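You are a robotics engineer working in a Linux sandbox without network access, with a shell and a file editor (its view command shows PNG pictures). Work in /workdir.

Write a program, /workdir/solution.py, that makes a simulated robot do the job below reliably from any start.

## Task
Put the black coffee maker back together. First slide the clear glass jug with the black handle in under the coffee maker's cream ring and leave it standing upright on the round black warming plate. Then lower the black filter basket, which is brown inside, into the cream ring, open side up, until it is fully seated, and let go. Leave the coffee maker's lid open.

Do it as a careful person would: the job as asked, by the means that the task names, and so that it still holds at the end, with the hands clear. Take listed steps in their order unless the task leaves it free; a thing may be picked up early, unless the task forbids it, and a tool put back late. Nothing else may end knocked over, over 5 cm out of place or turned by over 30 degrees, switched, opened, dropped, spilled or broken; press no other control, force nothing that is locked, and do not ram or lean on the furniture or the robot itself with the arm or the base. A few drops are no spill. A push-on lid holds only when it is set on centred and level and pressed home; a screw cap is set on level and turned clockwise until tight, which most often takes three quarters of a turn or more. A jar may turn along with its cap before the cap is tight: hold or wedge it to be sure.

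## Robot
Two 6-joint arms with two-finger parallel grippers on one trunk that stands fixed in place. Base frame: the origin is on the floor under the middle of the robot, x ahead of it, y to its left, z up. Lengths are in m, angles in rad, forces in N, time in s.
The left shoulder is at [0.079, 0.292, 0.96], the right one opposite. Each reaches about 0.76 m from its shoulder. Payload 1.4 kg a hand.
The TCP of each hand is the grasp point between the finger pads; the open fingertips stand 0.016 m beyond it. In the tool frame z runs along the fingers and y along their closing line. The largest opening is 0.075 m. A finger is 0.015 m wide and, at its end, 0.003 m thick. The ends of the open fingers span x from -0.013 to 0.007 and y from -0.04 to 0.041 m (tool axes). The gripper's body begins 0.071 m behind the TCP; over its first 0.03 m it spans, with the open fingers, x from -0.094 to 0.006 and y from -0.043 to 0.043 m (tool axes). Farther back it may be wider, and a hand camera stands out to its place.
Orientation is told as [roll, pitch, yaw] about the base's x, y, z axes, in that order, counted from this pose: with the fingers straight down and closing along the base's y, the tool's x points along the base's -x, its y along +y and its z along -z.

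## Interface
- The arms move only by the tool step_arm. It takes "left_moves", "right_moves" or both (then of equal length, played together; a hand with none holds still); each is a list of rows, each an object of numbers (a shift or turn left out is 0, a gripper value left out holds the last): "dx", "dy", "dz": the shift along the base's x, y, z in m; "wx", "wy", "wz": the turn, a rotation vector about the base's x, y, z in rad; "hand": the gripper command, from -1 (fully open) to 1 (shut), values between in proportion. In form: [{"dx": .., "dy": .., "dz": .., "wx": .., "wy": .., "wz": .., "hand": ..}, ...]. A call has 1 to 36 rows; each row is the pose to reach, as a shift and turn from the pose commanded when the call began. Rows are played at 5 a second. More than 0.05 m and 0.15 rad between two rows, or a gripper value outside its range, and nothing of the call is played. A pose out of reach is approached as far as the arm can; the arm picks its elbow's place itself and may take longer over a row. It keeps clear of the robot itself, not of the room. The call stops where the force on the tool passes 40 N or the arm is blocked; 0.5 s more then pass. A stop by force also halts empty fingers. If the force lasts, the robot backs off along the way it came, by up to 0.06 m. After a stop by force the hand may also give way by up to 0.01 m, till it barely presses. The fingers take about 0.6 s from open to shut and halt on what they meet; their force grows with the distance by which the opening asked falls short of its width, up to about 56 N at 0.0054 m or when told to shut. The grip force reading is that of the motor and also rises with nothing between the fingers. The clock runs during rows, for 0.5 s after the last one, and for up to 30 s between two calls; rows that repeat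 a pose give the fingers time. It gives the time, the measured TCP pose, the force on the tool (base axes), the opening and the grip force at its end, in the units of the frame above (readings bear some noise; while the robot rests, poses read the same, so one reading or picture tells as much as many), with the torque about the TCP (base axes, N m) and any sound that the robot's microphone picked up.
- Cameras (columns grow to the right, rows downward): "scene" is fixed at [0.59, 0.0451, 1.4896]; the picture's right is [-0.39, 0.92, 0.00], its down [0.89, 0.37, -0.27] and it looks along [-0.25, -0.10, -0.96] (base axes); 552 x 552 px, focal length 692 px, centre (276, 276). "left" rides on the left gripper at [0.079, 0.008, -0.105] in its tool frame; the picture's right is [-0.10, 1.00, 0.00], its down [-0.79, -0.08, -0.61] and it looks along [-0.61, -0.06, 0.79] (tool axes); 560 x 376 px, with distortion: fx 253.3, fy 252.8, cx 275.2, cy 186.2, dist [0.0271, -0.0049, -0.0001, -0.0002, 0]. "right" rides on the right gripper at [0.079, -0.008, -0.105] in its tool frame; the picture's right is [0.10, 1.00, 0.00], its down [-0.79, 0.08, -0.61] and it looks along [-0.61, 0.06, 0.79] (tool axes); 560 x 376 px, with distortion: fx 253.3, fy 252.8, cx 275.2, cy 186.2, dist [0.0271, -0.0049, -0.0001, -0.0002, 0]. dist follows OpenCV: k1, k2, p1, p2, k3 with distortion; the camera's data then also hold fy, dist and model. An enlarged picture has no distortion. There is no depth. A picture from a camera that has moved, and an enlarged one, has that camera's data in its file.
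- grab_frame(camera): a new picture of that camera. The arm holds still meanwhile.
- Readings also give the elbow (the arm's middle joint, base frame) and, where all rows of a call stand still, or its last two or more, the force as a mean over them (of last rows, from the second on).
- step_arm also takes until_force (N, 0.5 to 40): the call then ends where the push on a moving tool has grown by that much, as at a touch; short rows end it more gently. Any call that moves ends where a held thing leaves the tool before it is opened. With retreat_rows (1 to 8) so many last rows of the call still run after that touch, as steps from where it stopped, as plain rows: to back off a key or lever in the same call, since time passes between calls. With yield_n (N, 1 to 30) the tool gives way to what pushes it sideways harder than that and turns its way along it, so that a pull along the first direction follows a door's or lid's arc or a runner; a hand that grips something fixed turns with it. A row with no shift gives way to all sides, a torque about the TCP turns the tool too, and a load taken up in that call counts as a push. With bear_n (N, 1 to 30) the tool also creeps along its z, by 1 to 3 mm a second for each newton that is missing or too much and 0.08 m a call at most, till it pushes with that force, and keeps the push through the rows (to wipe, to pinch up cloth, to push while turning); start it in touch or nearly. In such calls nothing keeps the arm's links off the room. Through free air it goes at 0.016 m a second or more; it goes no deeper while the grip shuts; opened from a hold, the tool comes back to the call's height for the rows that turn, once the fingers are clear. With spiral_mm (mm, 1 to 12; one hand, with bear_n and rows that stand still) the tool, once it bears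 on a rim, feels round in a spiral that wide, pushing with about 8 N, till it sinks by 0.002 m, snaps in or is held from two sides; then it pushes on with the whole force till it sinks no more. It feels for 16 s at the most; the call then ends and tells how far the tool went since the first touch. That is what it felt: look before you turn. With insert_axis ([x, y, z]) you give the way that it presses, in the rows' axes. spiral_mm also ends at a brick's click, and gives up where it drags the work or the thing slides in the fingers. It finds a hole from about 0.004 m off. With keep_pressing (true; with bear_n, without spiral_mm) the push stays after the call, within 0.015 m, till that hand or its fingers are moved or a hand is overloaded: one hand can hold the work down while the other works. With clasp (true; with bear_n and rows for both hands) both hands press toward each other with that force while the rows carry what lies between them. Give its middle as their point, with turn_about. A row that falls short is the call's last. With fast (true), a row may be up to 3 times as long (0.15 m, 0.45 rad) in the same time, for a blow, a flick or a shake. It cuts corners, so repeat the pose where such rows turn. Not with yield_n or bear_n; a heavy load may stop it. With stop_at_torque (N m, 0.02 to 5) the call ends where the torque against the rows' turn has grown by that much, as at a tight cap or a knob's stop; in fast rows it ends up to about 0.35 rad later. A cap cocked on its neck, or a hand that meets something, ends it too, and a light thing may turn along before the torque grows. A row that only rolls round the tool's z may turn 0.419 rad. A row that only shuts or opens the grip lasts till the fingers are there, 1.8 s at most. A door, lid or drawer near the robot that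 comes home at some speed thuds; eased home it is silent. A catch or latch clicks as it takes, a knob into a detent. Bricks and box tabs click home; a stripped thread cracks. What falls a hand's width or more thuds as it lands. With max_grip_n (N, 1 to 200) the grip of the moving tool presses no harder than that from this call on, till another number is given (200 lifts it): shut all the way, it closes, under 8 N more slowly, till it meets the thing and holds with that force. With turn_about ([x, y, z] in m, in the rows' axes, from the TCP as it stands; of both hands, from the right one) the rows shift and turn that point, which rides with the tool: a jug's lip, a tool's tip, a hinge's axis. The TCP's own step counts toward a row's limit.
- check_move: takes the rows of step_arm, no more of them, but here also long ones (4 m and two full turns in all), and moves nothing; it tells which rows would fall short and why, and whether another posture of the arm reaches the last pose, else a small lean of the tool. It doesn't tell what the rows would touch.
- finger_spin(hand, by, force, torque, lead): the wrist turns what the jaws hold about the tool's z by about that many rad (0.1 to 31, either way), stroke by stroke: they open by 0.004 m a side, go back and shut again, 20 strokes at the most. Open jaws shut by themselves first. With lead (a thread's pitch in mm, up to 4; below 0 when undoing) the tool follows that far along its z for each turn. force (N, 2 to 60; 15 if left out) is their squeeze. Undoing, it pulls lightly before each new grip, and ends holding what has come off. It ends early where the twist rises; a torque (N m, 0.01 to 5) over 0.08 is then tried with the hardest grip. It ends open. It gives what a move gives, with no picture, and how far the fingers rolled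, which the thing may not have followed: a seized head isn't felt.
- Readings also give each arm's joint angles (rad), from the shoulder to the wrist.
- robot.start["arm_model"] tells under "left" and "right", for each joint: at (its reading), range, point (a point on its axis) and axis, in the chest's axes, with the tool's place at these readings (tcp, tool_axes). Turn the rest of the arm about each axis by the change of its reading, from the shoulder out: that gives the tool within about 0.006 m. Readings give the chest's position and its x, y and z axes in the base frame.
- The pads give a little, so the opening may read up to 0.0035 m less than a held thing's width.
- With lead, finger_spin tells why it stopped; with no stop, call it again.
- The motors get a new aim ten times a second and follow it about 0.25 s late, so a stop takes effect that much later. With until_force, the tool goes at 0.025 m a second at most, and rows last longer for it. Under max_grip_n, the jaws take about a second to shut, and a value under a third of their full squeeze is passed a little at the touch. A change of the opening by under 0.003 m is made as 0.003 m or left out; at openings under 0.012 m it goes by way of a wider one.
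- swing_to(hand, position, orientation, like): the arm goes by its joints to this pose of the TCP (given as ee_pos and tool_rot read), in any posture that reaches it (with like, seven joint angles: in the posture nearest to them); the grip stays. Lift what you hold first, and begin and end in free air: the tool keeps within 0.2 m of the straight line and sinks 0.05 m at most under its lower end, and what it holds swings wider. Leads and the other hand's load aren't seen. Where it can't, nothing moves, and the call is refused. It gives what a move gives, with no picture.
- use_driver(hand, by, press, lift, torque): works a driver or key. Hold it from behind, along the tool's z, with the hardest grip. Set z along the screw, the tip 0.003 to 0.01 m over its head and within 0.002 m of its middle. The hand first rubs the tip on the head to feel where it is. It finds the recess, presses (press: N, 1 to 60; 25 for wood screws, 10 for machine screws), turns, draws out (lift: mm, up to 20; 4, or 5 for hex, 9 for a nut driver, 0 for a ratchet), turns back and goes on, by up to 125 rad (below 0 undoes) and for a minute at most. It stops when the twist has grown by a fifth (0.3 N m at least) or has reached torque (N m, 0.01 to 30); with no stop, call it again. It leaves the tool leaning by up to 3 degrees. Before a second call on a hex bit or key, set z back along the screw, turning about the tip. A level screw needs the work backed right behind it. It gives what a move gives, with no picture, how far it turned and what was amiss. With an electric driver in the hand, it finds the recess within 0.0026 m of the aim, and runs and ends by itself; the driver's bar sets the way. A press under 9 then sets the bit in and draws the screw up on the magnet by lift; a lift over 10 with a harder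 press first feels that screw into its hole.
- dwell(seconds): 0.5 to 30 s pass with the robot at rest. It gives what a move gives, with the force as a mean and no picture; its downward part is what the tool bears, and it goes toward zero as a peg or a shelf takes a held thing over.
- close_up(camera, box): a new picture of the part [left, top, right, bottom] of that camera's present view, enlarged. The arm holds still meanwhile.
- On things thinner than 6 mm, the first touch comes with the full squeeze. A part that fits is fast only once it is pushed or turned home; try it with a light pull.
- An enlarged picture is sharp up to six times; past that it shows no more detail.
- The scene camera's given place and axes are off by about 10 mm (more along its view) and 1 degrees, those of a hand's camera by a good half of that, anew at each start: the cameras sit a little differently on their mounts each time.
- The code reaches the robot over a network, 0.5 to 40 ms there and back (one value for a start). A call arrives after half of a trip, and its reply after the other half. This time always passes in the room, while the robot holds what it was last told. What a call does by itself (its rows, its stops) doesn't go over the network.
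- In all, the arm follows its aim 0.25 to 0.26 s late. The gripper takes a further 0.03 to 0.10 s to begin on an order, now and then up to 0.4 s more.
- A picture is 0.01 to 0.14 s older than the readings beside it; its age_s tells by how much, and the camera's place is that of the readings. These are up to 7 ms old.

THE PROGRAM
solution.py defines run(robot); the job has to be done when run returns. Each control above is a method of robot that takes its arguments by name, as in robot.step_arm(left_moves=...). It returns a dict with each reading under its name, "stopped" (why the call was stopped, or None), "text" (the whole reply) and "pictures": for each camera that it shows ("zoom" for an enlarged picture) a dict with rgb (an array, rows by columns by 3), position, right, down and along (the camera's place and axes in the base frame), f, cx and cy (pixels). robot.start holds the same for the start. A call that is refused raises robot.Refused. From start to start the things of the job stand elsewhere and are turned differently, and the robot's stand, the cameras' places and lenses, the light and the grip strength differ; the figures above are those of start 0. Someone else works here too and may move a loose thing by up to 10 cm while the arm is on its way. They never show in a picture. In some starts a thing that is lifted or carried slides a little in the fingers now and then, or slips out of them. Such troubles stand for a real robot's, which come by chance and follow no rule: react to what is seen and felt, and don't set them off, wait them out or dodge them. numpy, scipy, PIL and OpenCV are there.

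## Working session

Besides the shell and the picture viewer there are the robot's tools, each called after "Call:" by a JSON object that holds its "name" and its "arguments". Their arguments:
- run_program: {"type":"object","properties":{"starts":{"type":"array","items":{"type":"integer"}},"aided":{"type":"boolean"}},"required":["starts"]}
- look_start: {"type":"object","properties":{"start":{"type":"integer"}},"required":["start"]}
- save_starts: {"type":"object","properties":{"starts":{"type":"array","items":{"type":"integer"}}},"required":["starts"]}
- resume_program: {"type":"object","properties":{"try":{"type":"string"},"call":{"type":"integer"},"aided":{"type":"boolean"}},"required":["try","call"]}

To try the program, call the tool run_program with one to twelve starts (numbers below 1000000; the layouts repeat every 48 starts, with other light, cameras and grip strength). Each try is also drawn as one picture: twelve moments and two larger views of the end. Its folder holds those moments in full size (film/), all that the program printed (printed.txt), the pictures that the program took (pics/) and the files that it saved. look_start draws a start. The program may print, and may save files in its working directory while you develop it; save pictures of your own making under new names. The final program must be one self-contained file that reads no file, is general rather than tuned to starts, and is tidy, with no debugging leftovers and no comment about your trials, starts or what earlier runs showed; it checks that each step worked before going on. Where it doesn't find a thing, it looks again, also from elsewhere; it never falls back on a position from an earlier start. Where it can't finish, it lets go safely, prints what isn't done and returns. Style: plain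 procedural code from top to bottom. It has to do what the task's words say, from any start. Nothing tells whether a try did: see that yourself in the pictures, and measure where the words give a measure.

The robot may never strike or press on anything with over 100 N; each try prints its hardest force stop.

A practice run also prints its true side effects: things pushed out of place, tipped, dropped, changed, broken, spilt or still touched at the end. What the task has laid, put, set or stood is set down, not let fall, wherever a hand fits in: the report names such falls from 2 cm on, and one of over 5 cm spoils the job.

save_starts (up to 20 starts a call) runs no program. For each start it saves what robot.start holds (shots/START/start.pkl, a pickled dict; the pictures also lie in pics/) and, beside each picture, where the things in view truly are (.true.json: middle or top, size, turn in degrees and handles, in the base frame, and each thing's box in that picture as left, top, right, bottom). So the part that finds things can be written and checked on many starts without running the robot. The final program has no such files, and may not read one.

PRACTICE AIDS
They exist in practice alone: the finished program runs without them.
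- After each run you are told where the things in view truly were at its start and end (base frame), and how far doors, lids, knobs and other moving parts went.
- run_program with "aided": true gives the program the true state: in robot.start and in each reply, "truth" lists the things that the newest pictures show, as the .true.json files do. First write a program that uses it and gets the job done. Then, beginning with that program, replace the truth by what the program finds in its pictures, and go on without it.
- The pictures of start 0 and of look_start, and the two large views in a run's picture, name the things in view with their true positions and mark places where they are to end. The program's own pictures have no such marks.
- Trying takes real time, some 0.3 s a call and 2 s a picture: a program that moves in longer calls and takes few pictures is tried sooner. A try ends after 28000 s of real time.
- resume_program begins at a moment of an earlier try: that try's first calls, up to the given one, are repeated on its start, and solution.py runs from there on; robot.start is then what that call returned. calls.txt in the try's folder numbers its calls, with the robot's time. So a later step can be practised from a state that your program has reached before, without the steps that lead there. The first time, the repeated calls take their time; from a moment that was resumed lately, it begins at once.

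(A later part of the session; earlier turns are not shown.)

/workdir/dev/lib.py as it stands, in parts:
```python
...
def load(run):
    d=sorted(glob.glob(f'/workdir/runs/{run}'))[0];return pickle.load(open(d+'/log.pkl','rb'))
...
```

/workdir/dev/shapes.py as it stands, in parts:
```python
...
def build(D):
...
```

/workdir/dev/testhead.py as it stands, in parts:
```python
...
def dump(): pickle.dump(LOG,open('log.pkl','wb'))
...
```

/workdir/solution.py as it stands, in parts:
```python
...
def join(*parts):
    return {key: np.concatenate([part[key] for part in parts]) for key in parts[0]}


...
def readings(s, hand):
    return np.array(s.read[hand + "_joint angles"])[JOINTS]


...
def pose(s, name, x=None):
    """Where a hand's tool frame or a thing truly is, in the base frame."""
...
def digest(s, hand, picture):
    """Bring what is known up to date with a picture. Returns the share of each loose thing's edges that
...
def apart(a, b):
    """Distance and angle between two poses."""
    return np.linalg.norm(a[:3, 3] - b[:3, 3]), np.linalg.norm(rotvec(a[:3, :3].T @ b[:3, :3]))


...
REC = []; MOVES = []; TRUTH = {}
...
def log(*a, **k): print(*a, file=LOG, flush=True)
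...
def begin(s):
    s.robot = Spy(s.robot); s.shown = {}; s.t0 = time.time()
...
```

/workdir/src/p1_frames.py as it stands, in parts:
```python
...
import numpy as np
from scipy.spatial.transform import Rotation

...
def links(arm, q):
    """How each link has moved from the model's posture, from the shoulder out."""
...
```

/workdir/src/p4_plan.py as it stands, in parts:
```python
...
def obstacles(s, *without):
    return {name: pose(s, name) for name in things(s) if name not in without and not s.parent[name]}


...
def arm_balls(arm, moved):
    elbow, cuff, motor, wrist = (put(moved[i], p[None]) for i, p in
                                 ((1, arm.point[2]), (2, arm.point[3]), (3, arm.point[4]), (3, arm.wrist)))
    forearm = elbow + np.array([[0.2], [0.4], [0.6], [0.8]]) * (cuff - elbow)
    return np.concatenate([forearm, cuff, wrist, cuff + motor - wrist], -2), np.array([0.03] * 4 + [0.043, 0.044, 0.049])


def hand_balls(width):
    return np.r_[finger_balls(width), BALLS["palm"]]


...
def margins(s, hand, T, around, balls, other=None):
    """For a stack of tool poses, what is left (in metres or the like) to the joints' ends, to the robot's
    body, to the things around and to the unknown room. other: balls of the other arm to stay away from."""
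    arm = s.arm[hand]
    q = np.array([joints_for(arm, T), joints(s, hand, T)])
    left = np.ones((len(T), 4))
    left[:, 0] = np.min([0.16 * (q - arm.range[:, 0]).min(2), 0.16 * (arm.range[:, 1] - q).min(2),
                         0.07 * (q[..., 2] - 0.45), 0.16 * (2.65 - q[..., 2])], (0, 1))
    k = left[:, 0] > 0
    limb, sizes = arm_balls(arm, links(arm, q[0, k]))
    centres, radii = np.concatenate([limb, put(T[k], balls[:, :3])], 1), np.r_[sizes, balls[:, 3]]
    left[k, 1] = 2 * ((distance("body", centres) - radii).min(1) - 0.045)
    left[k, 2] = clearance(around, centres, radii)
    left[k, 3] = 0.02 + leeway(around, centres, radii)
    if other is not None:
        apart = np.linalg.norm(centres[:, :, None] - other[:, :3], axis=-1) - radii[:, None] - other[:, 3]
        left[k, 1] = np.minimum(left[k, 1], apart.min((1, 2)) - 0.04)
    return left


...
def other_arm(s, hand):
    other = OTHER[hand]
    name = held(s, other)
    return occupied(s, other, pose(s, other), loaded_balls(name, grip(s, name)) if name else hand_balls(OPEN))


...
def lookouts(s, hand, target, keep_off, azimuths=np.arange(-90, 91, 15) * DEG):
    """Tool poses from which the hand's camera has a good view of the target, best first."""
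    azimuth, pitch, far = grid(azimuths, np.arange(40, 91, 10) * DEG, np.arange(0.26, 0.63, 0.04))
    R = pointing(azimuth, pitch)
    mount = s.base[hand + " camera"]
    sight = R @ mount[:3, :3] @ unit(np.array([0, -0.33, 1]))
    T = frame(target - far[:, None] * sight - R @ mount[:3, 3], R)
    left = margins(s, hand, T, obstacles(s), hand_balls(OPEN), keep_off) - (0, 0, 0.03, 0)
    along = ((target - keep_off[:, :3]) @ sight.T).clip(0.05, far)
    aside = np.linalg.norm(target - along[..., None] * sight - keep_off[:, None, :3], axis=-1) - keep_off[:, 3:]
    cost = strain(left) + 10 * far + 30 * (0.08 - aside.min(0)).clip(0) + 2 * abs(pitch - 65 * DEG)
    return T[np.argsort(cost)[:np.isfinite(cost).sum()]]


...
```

Call:
{"name": "run_program", "arguments": {"starts": [9,10,3,2,6,13,14,15,16,17,19,20], "aided": true}}

```text
start 9: the program ran to its end; ended at 205 s after 118 calls; force stops 0; side effects: none; picture: runs/015_start9/film.png
truly, at the start (base frame, m): coffee jug middle [0.476, -0.221, 0.547], turned 56.0 degrees; warming plate top [0.556, 0.168, 0.449], turned -115.0 degrees; filter basket middle [0.399, -0.062, 0.526], turned 52.0 degrees; basket holder top [0.556, 0.168, 0.603], turned -115.0 degrees; coffee maker switch middle [0.478, 0.204, 0.639], turned to 0.0 degrees (shut 0.0, open 50.0); radiator valve middle [0.584, -0.357, 0.668], turned to 0.0 degrees (shut 0.0, open 250.0); coffee maker lid middle [0.713, 0.094, 0.819], turned to 100.0 degrees (shut 0.0, open 100.0)
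truly, at the end (base frame, m): coffee jug middle [0.533, 0.157, 0.517], turned -155.0 degrees; filter basket middle [0.547, 0.176, 0.65], turned 144.0 degrees; coffee maker switch middle [0.478, 0.204, 0.639], turned to 0.1 degrees (shut 0.0, open 50.0); radiator valve middle [0.584, -0.357, 0.668], turned to 0.0 degrees (shut 0.0, open 250.0); high side table middle [0.453, -0.099, 0.239], turned -135.0 degrees; coffee maker lid middle [0.713, 0.094, 0.819], turned to 100.0 degrees (shut 0.0, open 100.0); coffee maker middle [0.592, 0.151, 0.561], turned -115.0 degrees; low side table middle [0.594, 0.17, 0.209], turned -135.0 degrees
truly, parts that move: coffee maker switch turns from 0 (shut) to 50 (open) degrees: 0 at the start, 0 to 0.1 on the way, 0.1 at the end; radiator valve turns from 0 (shut) to 250 (open) degrees: 0 at the start, 0 to 0 on the way, 0 at the end; coffee maker lid turns from 0 (shut) to 100 (open) degrees: 100 at the start, 100 to 100 on the way, 100 at the end
Setback: the basket is not where it was
Done.
real 511 cpu 54

start 10: the program ran to its end; ended at 417 s after 184 calls; force stops 0; side effects: coffee jug is still touched; picture: runs/015_start10/film.png
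truly, at the start (base frame, m): coffee jug middle [0.543, -0.167, 0.547], turned 30.0 degrees; warming plate top [0.556, 0.168, 0.449], turned -115.0 degrees; filter basket middle [0.455, -0.025, 0.526], turned -135.0 degrees; basket holder top [0.556, 0.168, 0.603], turned -115.0 degrees; floor cloth middle [0.305, -0.672, 0.695], its own corners [[0.4, -0.492, 0.656], [0.125, -0.768, 0.658], [0.222, -0.865, 0.706], [0.497, -0.588, 0.706]], 84% lying open; coffee maker switch middle [0.478, 0.204, 0.639], turned to 0.0 degrees (shut 0.0, open 50.0); radiator valve middle [0.584, -0.357, 0.668], turned to 0.0 degrees (shut 0.0, open 250.0); coffee maker lid middle [0.713, 0.094, 0.819], turned to 100.0 degrees (shut 0.0, open 100.0)
truly, at the end (base frame, m): coffee jug middle [0.396, 0.083, 0.653], turned -149.0 degrees; warming plate top [0.556, 0.168, 0.449], turned -115.0 degrees; filter basket middle [0.455, -0.025, 0.526], turned -135.0 degrees; basket holder top [0.556, 0.168, 0.603], turned -115.0 degrees; coffee maker switch middle [0.478, 0.204, 0.639], turned to 0.0 degrees (shut 0.0, open 50.0); radiator valve middle [0.584, -0.357, 0.668], turned to 0.0 degrees (shut 0.0, open 250.0); high side table middle [0.453, -0.099, 0.239], turned -135.0 degrees; coffee maker middle [0.592, 0.151, 0.561], turned -115.0 degrees; coffee maker lid middle [0.713, 0.094, 0.819], turned to 100.0 degrees (shut 0.0, open 100.0); low side table middle [0.594, 0.17, 0.209], turned -135.0 degrees
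truly, parts that move: coffee maker switch turns from 0 (shut) to 50 (open) degrees: 0 at the start, 0 to 0 on the way, 0 at the end; radiator valve turns from 0 (shut) to 250 (open) degrees: 0 at the start, 0 to 0 on the way, 0 at the end; coffee maker lid turns from 0 (shut) to 100 (open) degrees: 100 at the start, 100 to 100 on the way, 100 at the end
Setback: the jug is not where it was
Setback: the jug is not where it was
Setback: the left arm fell 0.128 m short
Setback: the left arm fell 0.356 m short
Setback: the left arm fell 0.357 m short
Setback: the left arm fell 0.215 m short
Setback: the left arm fell 0.192 m short
Setback: the left arm fell 0.192 m short
Setback: the left arm fell 0.191 m short
Setback: the left arm fell 0.193 m short
Setback: the left arm fell 0.193 m short
Setback: the left arm fell 0.192 m short
Setback: the left arm fell 0.192 m short
Setback: the left arm fell 0.194 m short
Setback: the left arm fell 0.194 m short
Setback: the left arm fell 0.195 m short
Setback: the left arm fell 0.195 m short
Setback: the left arm fell 0.196 m short
Setback: no clear way for the jug
Setback: no clear way for the jug
Setback: no clear way for the jug
Setback: no clear way for the jug
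Not done: the jug and the basket not in the coffee maker.
real 1031 cpu 153

start 3: the program ran to its end; ended at 241 s after 139 calls; force stops 0; side effects: none; picture: runs/015_start3/film.png
truly, at the start (base frame, m): coffee jug middle [0.518, -0.184, 0.547], turned 42.0 degrees; warming plate top [0.591, 0.203, 0.449], turned -115.0 degrees; filter basket middle [0.416, -0.006, 0.526], turned 132.0 degrees; basket holder top [0.591, 0.203, 0.603], turned -115.0 degrees; coffee maker switch middle [0.514, 0.239, 0.639], turned to 0.0 degrees (shut 0.0, open 50.0); radiator valve middle [0.619, -0.322, 0.668], turned to 0.0 degrees (shut 0.0, open 250.0); coffee maker lid middle [0.748, 0.13, 0.819], turned to 100.0 degrees (shut 0.0, open 100.0); coffee maker middle [0.628, 0.186, 0.561], turned -115.0 degrees
truly, at the end (base frame, m): coffee jug middle [0.572, 0.194, 0.517], turned -160.0 degrees; filter basket middle [0.581, 0.212, 0.65], turned 151.0 degrees; coffee maker switch middle [0.514, 0.239, 0.639], turned to 0.0 degrees (shut 0.0, open 50.0); radiator valve middle [0.619, -0.322, 0.668], turned to 0.0 degrees (shut 0.0, open 250.0); high side table middle [0.488, -0.064, 0.239], turned -135.0 degrees; coffee maker middle [0.628, 0.186, 0.561], turned -115.0 degrees; coffee maker lid middle [0.748, 0.13, 0.819], turned to 100.0 degrees (shut 0.0, open 100.0); low side table middle [0.629, 0.205, 0.209], turned -135.0 degrees
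truly, parts that move: coffee maker switch turns from 0 (shut) to 50 (open) degrees: 0 at the start, 0 to 0 on the way, 0 at the end; radiator valve turns from 0 (shut) to 250 (open) degrees: 0 at the start, 0 to 0 on the way, 0 at the end; coffee maker lid turns from 0 (shut) to 100 (open) degrees: 100 at the start, 100 to 100 on the way, 100 at the end
Done.
real 600 cpu 59

start 2: the program did not end by itself; ended at 55 s after 29 calls; force stops 0; side effects: none; picture: runs/015_start2/film.png
truly, at the start (base frame, m): coffee jug middle [0.457, -0.165, 0.547], turned -135.0 degrees; warming plate top [0.591, 0.203, 0.449], turned -115.0 degrees; filter basket middle [0.416, -0.004, 0.526], turned -138.0 degrees; basket holder top [0.591, 0.203, 0.603], turned -115.0 degrees; coffee maker switch middle [0.514, 0.239, 0.639], turned to 0.0 degrees (shut 0.0, open 50.0); radiator valve middle [0.619, -0.322, 0.668], turned to 0.0 degrees (shut 0.0, open 250.0); coffee maker lid middle [0.748, 0.13, 0.819], turned to 100.0 degrees (shut 0.0, open 100.0); high side table middle [0.488, -0.064, 0.239], turned -135.0 degrees
truly, at the end (base frame, m): coffee jug middle [0.468, -0.138, 0.547], turned 164.0 degrees; warming plate top [0.591, 0.203, 0.449], turned -115.0 degrees; filter basket middle [0.416, -0.004, 0.526], turned -138.0 degrees; high side table middle [0.488, -0.064, 0.239], turned -135.0 degrees; coffee maker switch middle [0.514, 0.239, 0.639], turned to 0.0 degrees (shut 0.0, open 50.0); radiator valve middle [0.619, -0.322, 0.668], turned to 0.0 degrees (shut 0.0, open 250.0); coffee maker middle [0.628, 0.186, 0.561], turned -115.0 degrees; coffee maker lid middle [0.748, 0.13, 0.819], turned to 100.0 degrees (shut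 0.0, open 100.0); low side table middle [0.629, 0.205, 0.209], turned -135.0 degrees
truly, parts that move: coffee maker switch turns from 0 (shut) to 50 (open) degrees: 0 at the start, 0 to 0 on the way, 0 at the end; radiator valve turns from 0 (shut) to 250 (open) degrees: 0 at the start, 0 to 0 on the way, 0 at the end; coffee maker lid turns from 0 (shut) to 100 (open) degrees: 100 at the start, 100 to 100 on the way, 100 at the end

start 6: the program ran to its end; ended at 231 s after 142 calls; force stops 0; side effects: none; picture: runs/015_start6/film.png
truly, at the start (base frame, m): coffee jug middle [0.514, -0.266, 0.547], turned -119.0 degrees; warming plate top [0.556, 0.097, 0.449], turned -115.0 degrees; filter basket middle [0.4, -0.103, 0.526], turned -131.0 degrees; basket holder top [0.556, 0.097, 0.603], turned -115.0 degrees; coffee maker switch middle [0.478, 0.133, 0.639], turned to 0.0 degrees (shut 0.0, open 50.0); radiator valve middle [0.584, -0.428, 0.668], turned to 0.0 degrees (shut 0.0, open 250.0); coffee maker lid middle [0.713, 0.024, 0.819], turned to 100.0 degrees (shut 0.0, open 100.0); high side table middle [0.453, -0.17, 0.239], turned -135.0 degrees; coffee maker middle [0.592, 0.08, 0.561], turned -115.0 degrees
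truly, at the end (base frame, m): coffee jug middle [0.534, 0.091, 0.517], turned -165.0 degrees; filter basket middle [0.542, 0.102, 0.65], turned 155.0 degrees; basket holder top [0.556, 0.097, 0.603], turned -115.0 degrees; coffee maker switch middle [0.478, 0.133, 0.639], turned to 0.1 degrees (shut 0.0, open 50.0); high side table middle [0.453, -0.17, 0.239], turned -135.0 degrees; radiator valve middle [0.584, -0.428, 0.668], turned to 0.0 degrees (shut 0.0, open 250.0); coffee maker middle [0.592, 0.08, 0.561], turned -115.0 degrees; coffee maker lid middle [0.713, 0.024, 0.819], turned to 100.0 degrees (shut 0.0, open 100.0); low side table middle [0.594, 0.099, 0.209], turned -135.0 degrees
truly, parts that move: coffee maker switch turns from 0 (shut) to 50 (open) degrees: 0 at the start, 0 to 0.1 on the way, 0.1 at the end; radiator valve turns from 0 (shut) to 250 (open) degrees: 0 at the start, 0 to 0 on the way, 0 at the end; coffee maker lid turns from 0 (shut) to 100 (open) degrees: 100 at the start, 100 to 100 on the way, 100 at the end
Setback: the jug does not seem to stand where it was put
Done.
real 526 cpu 59

start 13: the program ran to its end; ended at 179 s after 107 calls; force stops 0; side effects: none; picture: runs/015_start13/film.png
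truly, at the start (base frame, m): coffee jug middle [0.414, -0.215, 0.547], turned 138.0 degrees; warming plate top [0.556, 0.168, 0.449], turned -115.0 degrees; filter basket middle [0.455, -0.025, 0.526], turned -135.0 degrees; basket holder top [0.556, 0.168, 0.603], turned -115.0 degrees; coffee maker switch middle [0.478, 0.204, 0.639], turned to 0.0 degrees (shut 0.0, open 50.0); coffee maker lid middle [0.713, 0.094, 0.819], turned to 100.0 degrees (shut 0.0, open 100.0); radiator valve middle [0.584, -0.357, 0.668], turned to 0.0 degrees (shut 0.0, open 250.0); coffee maker middle [0.592, 0.151, 0.561], turned -115.0 degrees
truly, at the end (base frame, m): coffee jug middle [0.537, 0.152, 0.517], turned -156.0 degrees; filter basket middle [0.545, 0.174, 0.65], turned 155.0 degrees; basket holder top [0.556, 0.168, 0.603], turned -115.0 degrees; coffee maker switch middle [0.478, 0.204, 0.639], turned to 0.1 degrees (shut 0.0, open 50.0); radiator valve middle [0.584, -0.357, 0.668], turned to 0.0 degrees (shut 0.0, open 250.0); high side table middle [0.453, -0.099, 0.239], turned -135.0 degrees; coffee maker lid middle [0.713, 0.094, 0.819], turned to 100.0 degrees (shut 0.0, open 100.0); coffee maker middle [0.592, 0.151, 0.561], turned -115.0 degrees; low side table middle [0.594, 0.17, 0.209], turned -135.0 degrees
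truly, parts that move: coffee maker switch turns from 0 (shut) to 50 (open) degrees: 0 at the start, 0 to 0.1 on the way, 0.1 at the end; coffee maker lid turns from 0 (shut) to 100 (open) degrees: 100 at the start, 100 to 100 on the way, 100 at the end; radiator valve turns from 0 (shut) to 250 (open) degrees: 0 at the start, 0 to 0 on the way, 0 at the end
Done.
real 426 cpu 49

start 14: the program ran to its end; ended at 221 s after 140 calls; force stops 0; side effects: none; picture: runs/015_start14/film.png
truly, at the start (base frame, m): coffee jug middle [0.549, -0.219, 0.547], turned -142.0 degrees; warming plate top [0.627, 0.168, 0.449], turned -115.0 degrees; filter basket middle [0.526, -0.025, 0.526], turned -135.0 degrees; basket holder top [0.627, 0.168, 0.603], turned -115.0 degrees; coffee maker switch middle [0.549, 0.204, 0.639], turned to 0.0 degrees (shut 0.0, open 50.0); radiator valve middle [0.654, -0.357, 0.668], turned to 0.0 degrees (shut 0.0, open 250.0); coffee maker lid middle [0.784, 0.094, 0.819], turned to 100.0 degrees (shut 0.0, open 100.0); high side table middle [0.523, -0.099, 0.239], turned -135.0 degrees; coffee maker middle [0.663, 0.151, 0.561], turned -115.0 degrees
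truly, at the end (base frame, m): coffee jug middle [0.603, 0.154, 0.517], turned -161.0 degrees; filter basket middle [0.614, 0.165, 0.65], turned -167.0 degrees; coffee maker switch middle [0.549, 0.204, 0.639], turned to 0.1 degrees (shut 0.0, open 50.0); radiator valve middle [0.654, -0.357, 0.668], turned to 0.0 degrees (shut 0.0, open 250.0); high side table middle [0.523, -0.099, 0.239], turned -135.0 degrees; coffee maker middle [0.663, 0.151, 0.561], turned -115.0 degrees; coffee maker lid middle [0.784, 0.094, 0.819], turned to 100.0 degrees (shut 0.0, open 100.0); low side table middle [0.665, 0.17, 0.209], turned -135.0 degrees
truly, parts that move: coffee maker switch turns from 0 (shut) to 50 (open) degrees: 0 at the start, 0 to 0.1 on the way, 0.1 at the end; radiator valve turns from 0 (shut) to 250 (open) degrees: 0 at the start, 0 to 0 on the way, 0 at the end; coffee maker lid turns from 0 (shut) to 100 (open) degrees: 100 at the start, 100 to 100 on the way, 100 at the end
Done.
real 565 cpu 61

start 15: the program ran to its end; ended at 182 s after 106 calls; force stops 0; side effects: none; picture: runs/015_start15/film.png
truly, at the start (base frame, m): coffee jug middle [0.486, -0.215, 0.547], turned -122.0 degrees; warming plate top [0.556, 0.168, 0.449], turned -115.0 degrees; filter basket middle [0.455, -0.025, 0.526], turned -135.0 degrees; basket holder top [0.556, 0.168, 0.603], turned -115.0 degrees; coffee maker switch middle [0.478, 0.204, 0.639], turned to 0.0 degrees (shut 0.0, open 50.0); coffee maker lid middle [0.713, 0.094, 0.819], turned to 100.0 degrees (shut 0.0, open 100.0); radiator valve middle [0.584, -0.357, 0.668], turned to 0.0 degrees (shut 0.0, open 250.0)
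truly, at the end (base frame, m): coffee jug middle [0.537, 0.155, 0.517], turned -149.0 degrees; filter basket middle [0.543, 0.173, 0.65], turned 155.0 degrees; basket holder top [0.556, 0.168, 0.603], turned -115.0 degrees; coffee maker switch middle [0.478, 0.204, 0.639], turned to 0.0 degrees (shut 0.0, open 50.0); radiator valve middle [0.584, -0.357, 0.668], turned to 0.0 degrees (shut 0.0, open 250.0); high side table middle [0.453, -0.099, 0.239], turned -135.0 degrees; coffee maker lid middle [0.713, 0.094, 0.819], turned to 100.0 degrees (shut 0.0, open 100.0); coffee maker middle [0.592, 0.151, 0.561], turned -115.0 degrees; low side table middle [0.594, 0.17, 0.209], turned -135.0 degrees
truly, parts that move: coffee maker switch turns from 0 (shut) to 50 (open) degrees: 0 at the start, 0 to 0 on the way, 0 at the end; coffee maker lid turns from 0 (shut) to 100 (open) degrees: 100 at the start, 100 to 100 on the way, 100 at the end; radiator valve turns from 0 (shut) to 250 (open) degrees: 0 at the start, 0 to 0 on the way, 0 at the end
Done.
real 415 cpu 53

start 16: the program ran to its end; ended at 193 s after 118 calls; force stops 0; side effects: none; picture: runs/015_start16/film.png
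truly, at the start (base frame, m): coffee jug middle [0.524, -0.249, 0.547], turned 51.0 degrees; warming plate top [0.556, 0.097, 0.449], turned -115.0 degrees; filter basket middle [0.442, -0.091, 0.526], turned -142.0 degrees; basket holder top [0.556, 0.097, 0.603], turned -115.0 degrees; coffee maker switch middle [0.478, 0.133, 0.639], turned to 0.0 degrees (shut 0.0, open 50.0); coffee maker lid middle [0.713, 0.024, 0.819], turned to 100.0 degrees (shut 0.0, open 100.0); radiator valve middle [0.584, -0.428, 0.668], turned to 0.0 degrees (shut 0.0, open 250.0); high side table middle [0.453, -0.17, 0.239], turned -135.0 degrees; seasoning bottle middle [0.675, 0.52, 0.925], turned -45.0 degrees
truly, at the end (base frame, m): coffee jug middle [0.535, 0.088, 0.517], turned -160.0 degrees; filter basket middle [0.542, 0.102, 0.65], turned 154.0 degrees; basket holder top [0.556, 0.097, 0.603], turned -115.0 degrees; coffee maker switch middle [0.478, 0.133, 0.639], turned to 0.0 degrees (shut 0.0, open 50.0); high side table middle [0.453, -0.17, 0.239], turned -135.0 degrees; radiator valve middle [0.584, -0.428, 0.668], turned to 0.0 degrees (shut 0.0, open 250.0); coffee maker middle [0.592, 0.08, 0.561], turned -115.0 degrees; coffee maker lid middle [0.713, 0.024, 0.819], turned to 100.0 degrees (shut 0.0, open 100.0); low side table middle [0.594, 0.099, 0.209], turned -135.0 degrees
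truly, parts that move: coffee maker switch turns from 0 (shut) to 50 (open) degrees: 0 at the start, 0 to 0 on the way, 0 at the end; coffee maker lid turns from 0 (shut) to 100 (open) degrees: 100 at the start, 100 to 100 on the way, 100 at the end; radiator valve turns from 0 (shut) to 250 (open) degrees: 0 at the start, 0 to 0 on the way, 0 at the end
Done.
real 431 cpu 42

start 17: the program ran to its end; ended at 171 s after 109 calls; force stops 0; side effects: none; picture: runs/015_start17/film.png
truly, at the start (base frame, m): coffee jug middle [0.469, -0.2, 0.547], turned -49.0 degrees; warming plate top [0.627, 0.168, 0.449], turned -115.0 degrees; filter basket middle [0.526, -0.025, 0.526], turned -135.0 degrees; basket holder top [0.627, 0.168, 0.603], turned -115.0 degrees; coffee maker switch middle [0.549, 0.204, 0.639], turned to 0.0 degrees (shut 0.0, open 50.0); radiator valve middle [0.654, -0.357, 0.668], turned to 0.0 degrees (shut 0.0, open 250.0); coffee maker lid middle [0.784, 0.094, 0.819], turned to 100.0 degrees (shut 0.0, open 100.0)
truly, at the end (base frame, m): coffee jug middle [0.463, -0.17, 0.547], turned 150.0 degrees; warming plate top [0.627, 0.168, 0.449], turned -115.0 degrees; filter basket middle [0.526, -0.025, 0.526], turned -135.0 degrees; basket holder top [0.627, 0.168, 0.603], turned -115.0 degrees; high side table middle [0.523, -0.099, 0.239], turned -135.0 degrees; radiator valve middle [0.654, -0.357, 0.668], turned to 0.0 degrees (shut 0.0, open 250.0); coffee maker switch middle [0.549, 0.204, 0.639], turned to 0.0 degrees (shut 0.0, open 50.0); coffee maker lid middle [0.784, 0.094, 0.819], turned to 100.0 degrees (shut 0.0, open 100.0); coffee maker middle [0.663, 0.151, 0.561], turned -115.0 degrees
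truly, parts that move: coffee maker switch turns from 0 (shut) to 50 (open) degrees: 0 at the start, 0 to 0 on the way, 0 at the end; radiator valve turns from 0 (shut) to 250 (open) degrees: 0 at the start, 0 to 0 on the way, 0 at the end; coffee maker lid turns from 0 (shut) to 100 (open) degrees: 100 at the start, 100 to 100 on the way, 100 at the end
Setback: the jug is not where it was
Setback: the left arm fell 0.048 m short
Setback: the left arm fell 0.324 m short
Setback: the left arm fell 0.324 m short
Setback: the left arm fell 0.324 m short
Setback: the left arm fell 0.324 m short
Setback: the left arm fell 0.324 m short
Setback: the left arm fell 0.324 m short
Setback: the left arm fell 0.324 m short
Setback: the left arm fell 0.325 m short
Setback: the left arm fell 0.325 m short
Setback: the left arm fell 0.323 m short
Setback: the left arm fell 0.324 m short
Setback: the left arm fell 0.324 m short
Setback: the left arm fell 0.324 m short
Setback: the left arm fell 0.324 m short
Setback: the left arm fell 0.324 m short
Setback: the left arm fell 0.324 m short
Setback: the left arm fell 0.324 m short
Setback: the left arm fell 0.324 m short
Setback: the left arm fell 0.324 m short
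Setback: the left arm fell 0.324 m short
Setback: the left arm fell 0.324 m short
Not done: the jug and the basket not in the coffee maker.
real 516 cpu 61

start 19: the program did not end by itself; ended at 80 s after 42 calls; force stops 0; side effects: none; picture: runs/015_start19/film.png
truly, at the start (base frame, m): coffee jug middle [0.539, -0.164, 0.547], turned -126.0 degrees; warming plate top [0.591, 0.203, 0.449], turned -115.0 degrees; filter basket middle [0.491, 0.01, 0.526], turned -135.0 degrees; basket holder top [0.591, 0.203, 0.603], turned -115.0 degrees; coffee maker switch middle [0.514, 0.239, 0.639], turned to 0.0 degrees (shut 0.0, open 50.0); radiator valve middle [0.619, -0.322, 0.668], turned to 0.0 degrees (shut 0.0, open 250.0); coffee maker lid middle [0.748, 0.13, 0.819], turned to 100.0 degrees (shut 0.0, open 100.0)
truly, at the end (base frame, m): coffee jug middle [0.513, -0.138, 0.547], turned 166.0 degrees; warming plate top [0.591, 0.203, 0.449], turned -115.0 degrees; filter basket middle [0.491, 0.01, 0.526], turned -135.0 degrees; coffee maker switch middle [0.514, 0.239, 0.639], turned to 0.0 degrees (shut 0.0, open 50.0); radiator valve middle [0.619, -0.322, 0.668], turned to 0.0 degrees (shut 0.0, open 250.0); coffee maker middle [0.628, 0.186, 0.561], turned -115.0 degrees; coffee maker lid middle [0.748, 0.13, 0.819], turned to 100.0 degrees (shut 0.0, open 100.0); low side table middle [0.629, 0.205, 0.209], turned -135.0 degrees; high side table middle [0.488, -0.064, 0.239], turned -135.0 degrees
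truly, parts that move: coffee maker switch turns from 0 (shut) to 50 (open) degrees: 0 at the start, 0 to 0 on the way, 0 at the end; radiator valve turns from 0 (shut) to 250 (open) degrees: 0 at the start, 0 to 0 on the way, 0 at the end; coffee maker lid turns from 0 (shut) to 100 (open) degrees: 100 at the start, 100 to 100 on the way, 100 at the end
Setback: the jug is not where it was

start 20: the program ran to its end; ended at 257 s after 157 calls; force stops 0; side effects: coffee jug is still touched; picture: runs/015_start20/film.png
truly, at the start (base frame, m): coffee jug middle [0.401, -0.124, 0.547], turned -117.0 degrees; warming plate top [0.591, 0.203, 0.449], turned -115.0 degrees; filter basket middle [0.519, 0.021, 0.526], turned 138.0 degrees; basket holder top [0.591, 0.203, 0.603], turned -115.0 degrees; coffee maker switch middle [0.514, 0.239, 0.639], turned to 0.0 degrees (shut 0.0, open 50.0); radiator valve middle [0.619, -0.322, 0.668], turned to 0.0 degrees (shut 0.0, open 250.0); high side table middle [0.488, -0.064, 0.239], turned -135.0 degrees; coffee maker lid middle [0.748, 0.13, 0.819], turned to 100.0 degrees (shut 0.0, open 100.0)
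truly, at the end (base frame, m): coffee jug middle [0.402, 0.206, 0.486], turned -153.0 degrees; warming plate top [0.592, 0.203, 0.449], turned -115.0 degrees; filter basket middle [0.519, 0.021, 0.526], turned 138.0 degrees; basket holder top [0.592, 0.203, 0.603], turned -115.0 degrees; coffee maker switch middle [0.514, 0.239, 0.639], turned to 0.1 degrees (shut 0.0, open 50.0); radiator valve middle [0.619, -0.322, 0.668], turned to 0.0 degrees (shut 0.0, open 250.0); high side table middle [0.488, -0.064, 0.239], turned -135.0 degrees; coffee maker middle [0.628, 0.186, 0.561], turned -115.0 degrees; low side table middle [0.629, 0.205, 0.209], turned -135.0 degrees; coffee maker lid middle [0.749, 0.13, 0.819], turned to 100.0 degrees (shut 0.0, open 100.0)
truly, parts that move: coffee maker switch turns from 0 (shut) to 50 (open) degrees: 0 at the start, 0 to 0.1 on the way, 0.1 at the end; radiator valve turns from 0 (shut) to 250 (open) degrees: 0 at the start, 0 to 0 on the way, 0 at the end; coffee maker lid turns from 0 (shut) to 100 (open) degrees: 100 at the start, 100 to 100 on the way, 100 at the end
Setback: the jug is not where it was
Setback: the basket is not where it was
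Setback: the left arm fell 0.054 m short
Setback: there is no room to set the jug down
Setback: there is no room to set the jug down
Setback: there is no room to set the jug down
Setback: there is no room to set the jug down
Setback: there is no room to set the jug down
Setback: there is no room to set the jug down
Setback: there is no room to set the jug down
Setback: there is no room to set the jug down
Setback: there is no room to set the jug down
Setback: there is no room to set the jug down
Setback: there is no room to set the jug down
Setback: there is no room to set the jug down
Setback: there is no room to set the jug down
Setback: there is no room to set the jug down
Setback: there is no room to set the jug down
Setback: there is no room to set the jug down
Setback: there is no room to set the jug down
Setback: there is no room to set the jug down
Setback: there is no room to set the jug down
Not done: the jug and the basket not in the coffee maker.
real 650 cpu 97
```

```bash
cd /workdir; cat /tmp/fk1.txt | cut -c1-300; wc -l /tmp/a.txt /tmp/b.txt; ps aux --sort=-rss | head -5 | cut -c1-150; dmesg 2>/dev/null | tail -3; for n in 2 19; do echo == $n; tail -3 runs/015_start$n/log.txt | cut -c1-150; cat runs/015_start$n/printed.txt; ls runs/015_start$n; done; for n in 10 17 20; do echo == $n; grep -m1 -B7 -A6 "fell" runs/015_start$n/log.txt | cut -c1-170; done
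```

```text
  10 /tmp/a.txt
 146 /tmp/b.txt
 156 total
USER       PID %CPU %MEM    VSZ   RSS TTY      STAT START   TIME COMMAND
root         1  0.4  0.3  66644 13936 ?        S<Ll 04:58   0:35 /process_api --firecracker-init --addr 0.0.0.0:2024 --max-ws-buffer-size 32768 --bloc
agent     4094  0.0  0.1   7112  4224 ?        R    07:27   0:00 ps aux --sort=-rss
== 2
L12 c28 r F0.81/86/47 b0.90/74/0 j0.92/176/22 M[1 6]1 J[9 4 1]2 t0/0 B[4 1 1]2 t0/0
L13 c29 l F0.84/46/0 b0.88/84/16 j0.87/182/39 M[1 6]1 J[9 2 1]2 t0/0 B[5 1 1]2 t0/0
PLAN jug 0.5 left #2 az0 p25 home
calls.txt
film
film.png
log.txt
pics
printed.txt
solution.py
== 19
  m l16 [-1 -1 -3] 0.5 F [-1  0 -2] w 0.0749
L18 c42 l F0.85/428/26 b0.92/187/11 j0.87/166/25 M[-1 -4]-1 J[-7 -3 1]-1 t0/0 B[-6 -1 1]-1 t0/0
PLAN jug 0.5 left #3 az0 p25 home
Setback: the jug is not where it was
calls.txt
film
film.png
log.txt
pics
printed.txt
solution.py
== 10
  m l11 [-2  0 -1] 0.5 F [-2  1  4] w 0.0436
L35 c91 l F0.55/14/15 b0.66/22/10 j0.84/112/29 M[ 2 -4]0 J[ 3 -3 1]1 t0/0 B[ 3 -2 1]0 t1/0
  m l2 [ 0  0 -1] 0.3 F [ 0 -1 -2] w 0.0436
  m l10 [ 1 -1  1] 1.0 F [ 2 -1 -9] w 0.0144
L36 c95 r F0.78/268/124 b- j0.85/207/33 M[ 2 -4]0 Jh[ 3 -4 1]1 t1/1 B[ 3 -2 1]0 t1/0
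L37 c96 l F0.48/-4/15 b0.88/41/11 j0.89/134/25 M[ 2 -4]0 Jh[ 4 -4 2]0 t1/1 B[ 3 -2 2]0 t1/0
  m l20 [  31 -123   -9] 37.6 F [ 2 -2 -6] w 0.0144
Setback: the left arm fell 0.128 m short
  m r12 [ 0 -1  2] 0.4 F [-1  0 -3] w 0.0752
L38 c99 r F0.84/365/142 b0.70/16/1 j0.82/168/20 M[ 2 -4]0 Jh[ 3 -3 0]1 t1/1 B[ 2 -4 2]1 t1/0
L39 c100 l F1.00/88/72 b0.61/12/0 j0.76/93/32 M[ 2 -4]-0 Jh[ 3 -4 1]0 t1/1 B[ 2 -4 2]1 t1/0
PLAN jug 1.5 left #2 az0 p25 home
  m r10 [-2  0  1] 0.3 F [-8 -2  0] w 0.0752
  m l32 [  47 -326  136] 38.4 F [ 1 -2 -7] w 0.0144
== 17
PLAN jug 0.4 left #0 az0 p20 home
  m r20 [-1  1  0] 0.2 F [ 3  1 -2] w 0.0745
  m r20 [0 0 2] 0.3 F [-1  1  1] w 0.0745
L17 c43 r F0.73/308/19 b0.96/127/0 j0.84/200/54 M[ 1 -7]-0 J[ 2 -7 0]1 t0/0 B[ 1 -7 0]-0 t0/0
  m l11 [ 0 -1  2] 0.3 F [-1  3  4] w 0.0439
L18 c45 l F0.85/79/79 b0.76/49/0 j0.85/156/1 M[ 1 -7]-0 J[ 3 -8 1]1 t0/0 B[ 2 -7 1]-0 t0/0
  m l6 [-28  21  34] 6.2 F [-2  3  6] w 0.0439
Setback: the left arm fell 0.048 m short
  m r16 [1 2 2] 0.6 F [-7 -2  1] w 0.0745
L19 c48 r F0.80/286/28 b0.90/138/14 j0.90/95/8 M[ 1 -7]-0 J[ 2 -6 1]0 t0/0 B[ 1 -7 1]0 t0/0
  m l16 [-105 -302  -53] 47.1 F [0 1 4] w 0.0751
Setback: the left arm fell 0.324 m short
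  m r3 [ 1 -1  1] 0.5 F [1 0 1] w 0.0745
L20 c51 r F0.82/305/27 b0.93/148/14 j0.87/88/7 M[ 1 -7]-0 J[ 2 -7 1]0 t0/0 B[ 1 -6 0]0 t0/0
== 20
L37 c93 r F0.78/281/58 b0.88/75/13 j0.69/100/-6 M[2 2]0 Jh[ 7 1 -1]-9 t22/25 B[3 2 1]1 t0/0
L38 c94 l F0.65/71/58 b0.79/65/7 j0.75/67/13 M[3 2]1 Jh[2 1 1]-0 t25/25 B[3 2 1]0 t0/0
  m l19 [ 2 -6 12] 3.3 F [-4 -3  5] w 0.0143
  m l3 [ 2 -3 11] 3.2 F [-4 -4  5] w 0.0143
  m l3 [ 1 -1 10] 2.6 F [-4 -3  1] w 0.0143
  m l3 [ 1 -1 10] 2.7 F [-4 -4  3] w 0.0143
  m l7 [-42  33  -8] 11.4 F [-11   0   6] w 0.0143
Setback: the left arm fell 0.054 m short
  m l6 [ 0 11 -9] 2.4 F [-3  4 -5] w 0.0143
  m r14 [-4  1 -3] 0.8 F [ 4  2 -2] w 0.075
L39 c102 r F0.84/329/51 b0.92/142/11 j0.84/154/12 M[1 2]1 Jh[ 3 -2 1]-1 t28/29 B[3 1 1]-0 t0/0
L40 c103 l F0.81/174/45 b0.87/46/10 j0.83/83/10 M[1 2]0 Jh[2 1 1]-0 t28/29 B[2 2 1]-0 t0/0
PLAN jug inf left #0 az0 p20 home
Setback: there is no room to set the jug down
```

```bash
cd /workdir && pkill -f fakerun; python - <<'E'
s=open('src/p4_plan.py').read()
a='''        apart = np.linalg.norm(centres[:, :, None] - other[:, :3], axis=-1) - radii[:, None] - other[:, 3]
        left[k, 1] = np.minimum(left[k, 1], apart.min((1, 2)) - 0.04)
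'''
b='''        for ball, radius in zip(centres.swapaxes(0, 1), radii):
            left[k, 1] = np.minimum(left[k, 1], (cdist(ball, other[:, :3]) - other[:, 3]).min(1) - radius - 0.04)
'''
assert a in s;s=s.replace(a,b)
a='''    along = ((target - keep_off[:, :3]) @ sight.T).clip(0.05, far)
    aside = np.linalg.norm(target - along[..., None] * sight - keep_off[:, None, :3], axis=-1) - keep_off[:, 3:]
'''
b='''    along = ((target - keep_off[:, :3]) @ sight.T).clip(0.05, far)
    aside = np.linalg.norm(target - along[..., None] * sight - keep_off[:, None, :3], axis=-1) - keep_off[:, 3:]
'''
open('src/p4_plan.py','w').write(s)
s=open('src/p1_frames.py').read().replace("from scipy.spatial.transform","from scipy.spatial.distance import cdist\nfrom scipy.spatial.transform");open('src/p1_frames.py','w').write(s)
E
python dev/build.py; cat > dev/probe.py <<'E'
# usage: probe.py run look body  -> solution.py that restores the state at a look and runs body
import sys,subprocess
subprocess.run([sys.executable,'/workdir/dev/build.py'])
s=open('/workdir/solution.py').read()
s+=f'''
def run(robot):
    R,_=pickle.load(open('/workdir/runs/{sys.argv[1]}/log.pkl','rb'));rec=R[{sys.argv[2]}]
    s=SimpleNamespace(**copy.deepcopy(rec['state']));s.robot=robot;begin(s)
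    p=dict(rec['picture']);p['rgb']=cv2.imdecode(p['rgb'],1);digest(s,rec['hand'],p)
    s.read.update(robot.dwell(seconds=0.5))
    try:
'''+''.join('        '+l+'\n' for l in sys.stdin.read().split('\n'))+'''    finally: pickle.dump((REC, MOVES), open('log.pkl', 'wb'))
'''
open('/workdir/solution.py','w').write(s)
E
python dev/probe.py 015_start17 19 <<'E'
print(readings(s,'left').round(2), pose(s,'left')[:3,3].round(3))
print(margins(s,'left',pose(s,'left')[None],obstacles(s),hand_balls(.044),other_arm(s,'left')))
for r in (dict(dx=.02),dict(dx=-.02),dict(dy=.02),dict(dy=-.02),dict(dz=.02),dict(dz=-.02),dict(wy=.1),dict(wy=-.1),dict(wz=.1),dict(wz=-.1)):
    print(r, robot.check_move(left_moves=[r])['text'][:330])
arm=s.arm['left'];print(np.c_[arm_balls(arm,links(arm,readings(s,'left')))].round(3), s.read['left_elbow'])
E
sed -n 46,49p runs/015_start17/calls.txt; sed -n 98,101p runs/015_start10/calls.txt
```

```text
1414 lines
1414 lines
46 99.2 s step_arm
47 103.3 s step_arm
48 103.3 s grab_frame
49 104.9 s step_arm
98 190.8 s step_arm
99 190.8 s grab_frame
100 191.6 s grab_frame
101 198.2 s step_arm
```

Call:
{"name": "resume_program", "arguments": {"try": "runs/015_start17", "call": 48, "aided": true}}

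```text
start 17: the program ran to its end; ended at 105 s after 11 calls; force stops 0; side effects: none; picture: runs/016_start17/film.png
truly, at the start (base frame, m): coffee jug middle [0.469, -0.2, 0.547], turned -49.0 degrees; warming plate top [0.627, 0.168, 0.449], turned -115.0 degrees; filter basket middle [0.526, -0.025, 0.526], turned -135.0 degrees; basket holder top [0.627, 0.168, 0.603], turned -115.0 degrees; coffee maker switch middle [0.549, 0.204, 0.639], turned to 0.0 degrees (shut 0.0, open 50.0); radiator valve middle [0.654, -0.357, 0.668], turned to 0.0 degrees (shut 0.0, open 250.0); coffee maker lid middle [0.784, 0.094, 0.819], turned to 100.0 degrees (shut 0.0, open 100.0)
truly, at the end (base frame, m): coffee jug middle [0.463, -0.17, 0.547], turned 150.0 degrees; warming plate top [0.627, 0.168, 0.449], turned -115.0 degrees; filter basket middle [0.526, -0.025, 0.526], turned -135.0 degrees; basket holder top [0.627, 0.168, 0.603], turned -115.0 degrees; high side table middle [0.523, -0.099, 0.239], turned -135.0 degrees; radiator valve middle [0.654, -0.357, 0.668], turned to 0.0 degrees (shut 0.0, open 250.0); coffee maker switch middle [0.549, 0.204, 0.639], turned to 0.0 degrees (shut 0.0, open 50.0); coffee maker lid middle [0.784, 0.094, 0.819], turned to 100.0 degrees (shut 0.0, open 100.0); coffee maker middle [0.663, 0.151, 0.561], turned -115.0 degrees
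truly, parts that move: coffee maker switch turns from 0 (shut) to 50 (open) degrees: 0 at the start, 0 to 0 on the way, 0 at the end; radiator valve turns from 0 (shut) to 250 (open) degrees: 0 at the start, 0 to 0 on the way, 0 at the end; coffee maker lid turns from 0 (shut) to 100 (open) degrees: 100 at the start, 100 to 100 on the way, 100 at the end
[ 1.09  1.21  1.92 -1.14  2.04  0.26] [ 0.377 -0.122  0.659]
[[0.06318045 0.03005401 0.05799547 0.18149278]]
{'dx': 0.02} every row is in reach
{'dx': -0.02} left hand would fall short: row 1 (row 1: the arm would meet the robot's body; short by 0.02 m and 0.0 rad; no clear posture reaches the last pose from here; it does with the tool turned by [-0.087, 0.035, -0.244] rad about the base axes)
{'dy': 0.02} left hand would fall short: row 1 (row 1: the arm would meet the robot's body; short by 0.02 m and 0.0 rad; no clear posture reaches the last pose from here; it does with the tool turned by [-0.087, 0.035, -0.244] rad about the base axes)
{'dy': -0.02} every row is in reach
{'dz': 0.02} left hand would fall short: row 1 (row 1: the arm would meet the robot's body; short by 0.015 m and 0.0 rad; no clear posture reaches the last pose from here; it does with the tool turned by [-0.087, 0.035, -0.244] rad about the base axes)
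{'dz': -0.02} left hand would fall short: row 1 (row 1: the arm would meet the robot's body; short by 0.015 m and 0.0 rad; another posture of the arm reaches the last pose)
{'wy': 0.1} every row is in reach
{'wy': -0.1} left hand would fall short: row 1 (row 1: the arm would meet the robot's body; short by 0.0 m and 0.105 rad; no clear posture reaches the last pose from here; it does with the tool turned by [-0.07, 0.035, -0.244] rad about the base axes)
{'wz': 0.1} left hand would fall short: row 1 (row 1: the arm would meet the robot's body; short by 0.0 m and 0.105 rad; no clear posture reaches the last pose from here; it does with the tool turned by [-0.087, 0.035, -0.244] rad about the base axes)
{'wz': -0.1} every row is in reach
[[ 0.189  0.052  1.005  0.03 ]
 [ 0.195  0.041  0.956  0.03 ]
 [ 0.2    0.03   0.907  0.03 ]
 [ 0.206  0.019  0.858  0.03 ]
 [ 0.212  0.008  0.809  0.043]
 [ 0.243 -0.052  0.779  0.044]
 [ 0.219 -0.006  0.845  0.049]] [0.183, 0.0632, 1.0541]
```

```bash
cd /workdir && grep -n "" runs/015_start20/log.txt | sed -n '/PLAN jug.*home/,/fell/p' | tail -42 | sed -E 's/ B\[.*//' | cut -c1-150; grep -n -B12 -A6 "does not seem" runs/015_start6/log.txt | sed -E 's/ B\[.*//' | cut -c1-150
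```

```text
155:Setback: there is no room to set the jug down
156:  m r2 [-1  0 -1] 0.1 F [-1  0 -1] w 0.075
157:L59 c132 r F0.84/329/53 b0.93/146/13 j0.87/196/9 M[0 2]0 Jh[2 2 0]1 t30/30
158:L60 c133 l F0.82/184/51 b0.85/44/10 j0.86/91/24 M[0 2]0 Jh[1 2 0]1 t30/30
159:PLAN jug inf left #0 az0 p20 home
160:Setback: there is no room to set the jug down
161:  m r2 [-1 -1  0] 0.3 F [-1 -1 -2] w 0.075
162:L61 c135 r F0.83/329/49 b0.87/122/11 j0.89/205/9 M[0 2]0 Jh[1 2 0]1 t30/30
163:L62 c136 l F0.83/188/48 b0.84/41/10 j0.91/103/28 M[0 2]0 Jh[1 2 0]1 t30/30
164:PLAN jug inf left #0 az0 p20 home
165:Setback: there is no room to set the jug down
166:  m r2 [0 1 0] 0.2 F [-2 -1 -2] w 0.075
167:L63 c138 r F0.83/324/56 b0.92/141/13 j0.87/193/7 M[0 2]0 Jh[2 2 0]1 t30/30
168:L64 c139 l F0.82/183/42 b0.84/41/10 j0.89/97/26 M[0 2]0 Jh[1 2 0]1 t30/30
169:PLAN jug inf left #0 az0 p20 home
170:Setback: there is no room to set the jug down
171:  m r2 [1 0 0] 0.3 F [ 1  0 -1] w 0.075
172:L65 c141 r F0.84/328/55 b0.94/148/13 j0.87/194/10 M[0 2]0 Jh[1 2 0]1 t30/30
173:L66 c142 l F0.82/183/46 b0.84/42/10 j0.87/95/27 M[0 2]0 Jh[0 2 0]0 t30/30
174:PLAN jug inf left #0 az0 p20 home
175:Setback: there is no room to set the jug down
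176:  m r2 [ 0 -1  0] 0.1 F [-1 -1  0] w 0.075
177:L67 c144 r F0.83/322/53 b0.92/144/13 j0.89/198/9 M[0 2]0 Jh[1 1 1]1 t30/30
178:L68 c145 l F0.80/173/37 b0.84/42/10 j0.88/97/28 M[0 2]-0 Jh[0 1 0]1 t30/30
179:PLAN jug inf left #0 az0 p20 home
180:Setback: there is no room to set the jug down
181:  m r2 [1 1 1] 0.1 F [-1 -1 -1] w 0.075
182:L69 c147 r F0.85/338/61 b0.88/128/13 j0.87/198/9 M[0 2]0 Jh[1 2 0]1 t30/30
183:L70 c148 l F0.81/177/43 b0.85/43/10 j0.91/104/31 M[0 2]0 Jh[0 1 0]1 t30/30
184:Setback: there is no room to set the jug down
185:  m r2 [ 0  1 -1] 0.3 F [ 4  1 -2] w 0.075
186:L71 c150 r F0.85/338/62 b0.89/132/13 j0.91/208/9 M[0 2]0 Jh[1 3 0]1 t30/30
187:L72 c151 l F0.83/186/51 b0.85/44/10 j0.91/105/31 M[0 2]0 Jh[0 2 1]0 t30/30
188:Setback: there is no room to set the jug down
189:  m r2 [0 1 0] 0.3 F [-7 -4  2] w 0.075
190:L73 c153 r F0.83/323/51 b0.89/131/13 j0.90/201/11 M[0 2]0 Jh[1 3 0]1 t30/30
191:L74 c154 l F0.82/183/45 b0.86/46/10 j0.89/96/29 M[0 2]0 Jh[0 2 0]0 t30/30
192:Setback: there is no room to set the jug down
193:  m r2 [3 0 2] 0.3 F [0 1 0] w 0.075
194:L75 c156 r F0.85/335/57 b0.87/125/14 j0.88/206/10 M[0 2]0 Jh[1 3 0]1 t30/30
195:L76 c157 l F0.86/200/54 b0.85/42/10 j0.91/104/32 M[0 2]0 Jh[0 2 0]0 t30/30
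196:Setback: there is no room to set the jug down
60-L24 c59 r F0.86/365/61 b0.76/31/0 j0.72/75/18 M[-1 -3]0 Jh[ 1 -1 3]1 t1/4
61-L25 c60 l F0.60/50/-0 b- j0.82/114/14 M[-1 -3]0 Jh[2 0 1]2 t1/4
62-  m l2 [-1  0 -2] 0.8 F [ 0 -1 -2] w 0.0145
63-  m l2 [ 2 -1  3] 1.0 F [-2  1  1] w 0.0141
64-  m l2 [ 3 -2  3] 0.9 F [-2  1  2] w 0.0141
65-  m l2 [ 3 -2  2] 0.9 F [ 0 -1 -3] w 0.0141
66-  m l4 [ 6 -4  7] 1.4 F [-2  2  4] w 0.0141
67-  m l6 [ 3 -4  3] 0.9 F [ 0 -1  4] w 0.0143
68-  m l6 [-5  4 -7] 1.4 F [ 2  0 -4] w 0.0441
69-  m l2 [ 0 -1  2] 0.2 F [ 0  1 -2] w 0.0441
70-L26 c70 l F0.65/119/15 b0.85/21/0 j0.88/131/32 M[-1 -2]0 J[ 3 -1 1]1 t0/0
71-L27 c71 r F0.84/339/50 b0.79/33/0 j0.87/189/53 M[-1 -2]0 J[ 0 -2 1]1 t0/0
72:Setback: the jug does not seem to stand where it was put
73-  m r15 [-2 -1 -1] 0.6 F [ 3  2 -3] w 0.0748
74-L28 c73 r F0.70/152/43 b0.84/129/2 j0.82/104/22 M[-1 -2]-0 J[ 1 -2 1]1 t0/0
75-  m l17 [ 2 -1  2] 0.7 F [ 0  0 -3] w 0.075
76-L29 c75 l F0.81/472/38 b0.86/129/0 j0.86/142/53 M[-1 -2]1 J[ 0 -1 1]1 t0/0
77-PLAN jug 0.1 left #1 az0 p20 home
78-  m r17 [2 0 4] 0.5 F [-4  0  2] w 0.0748
```

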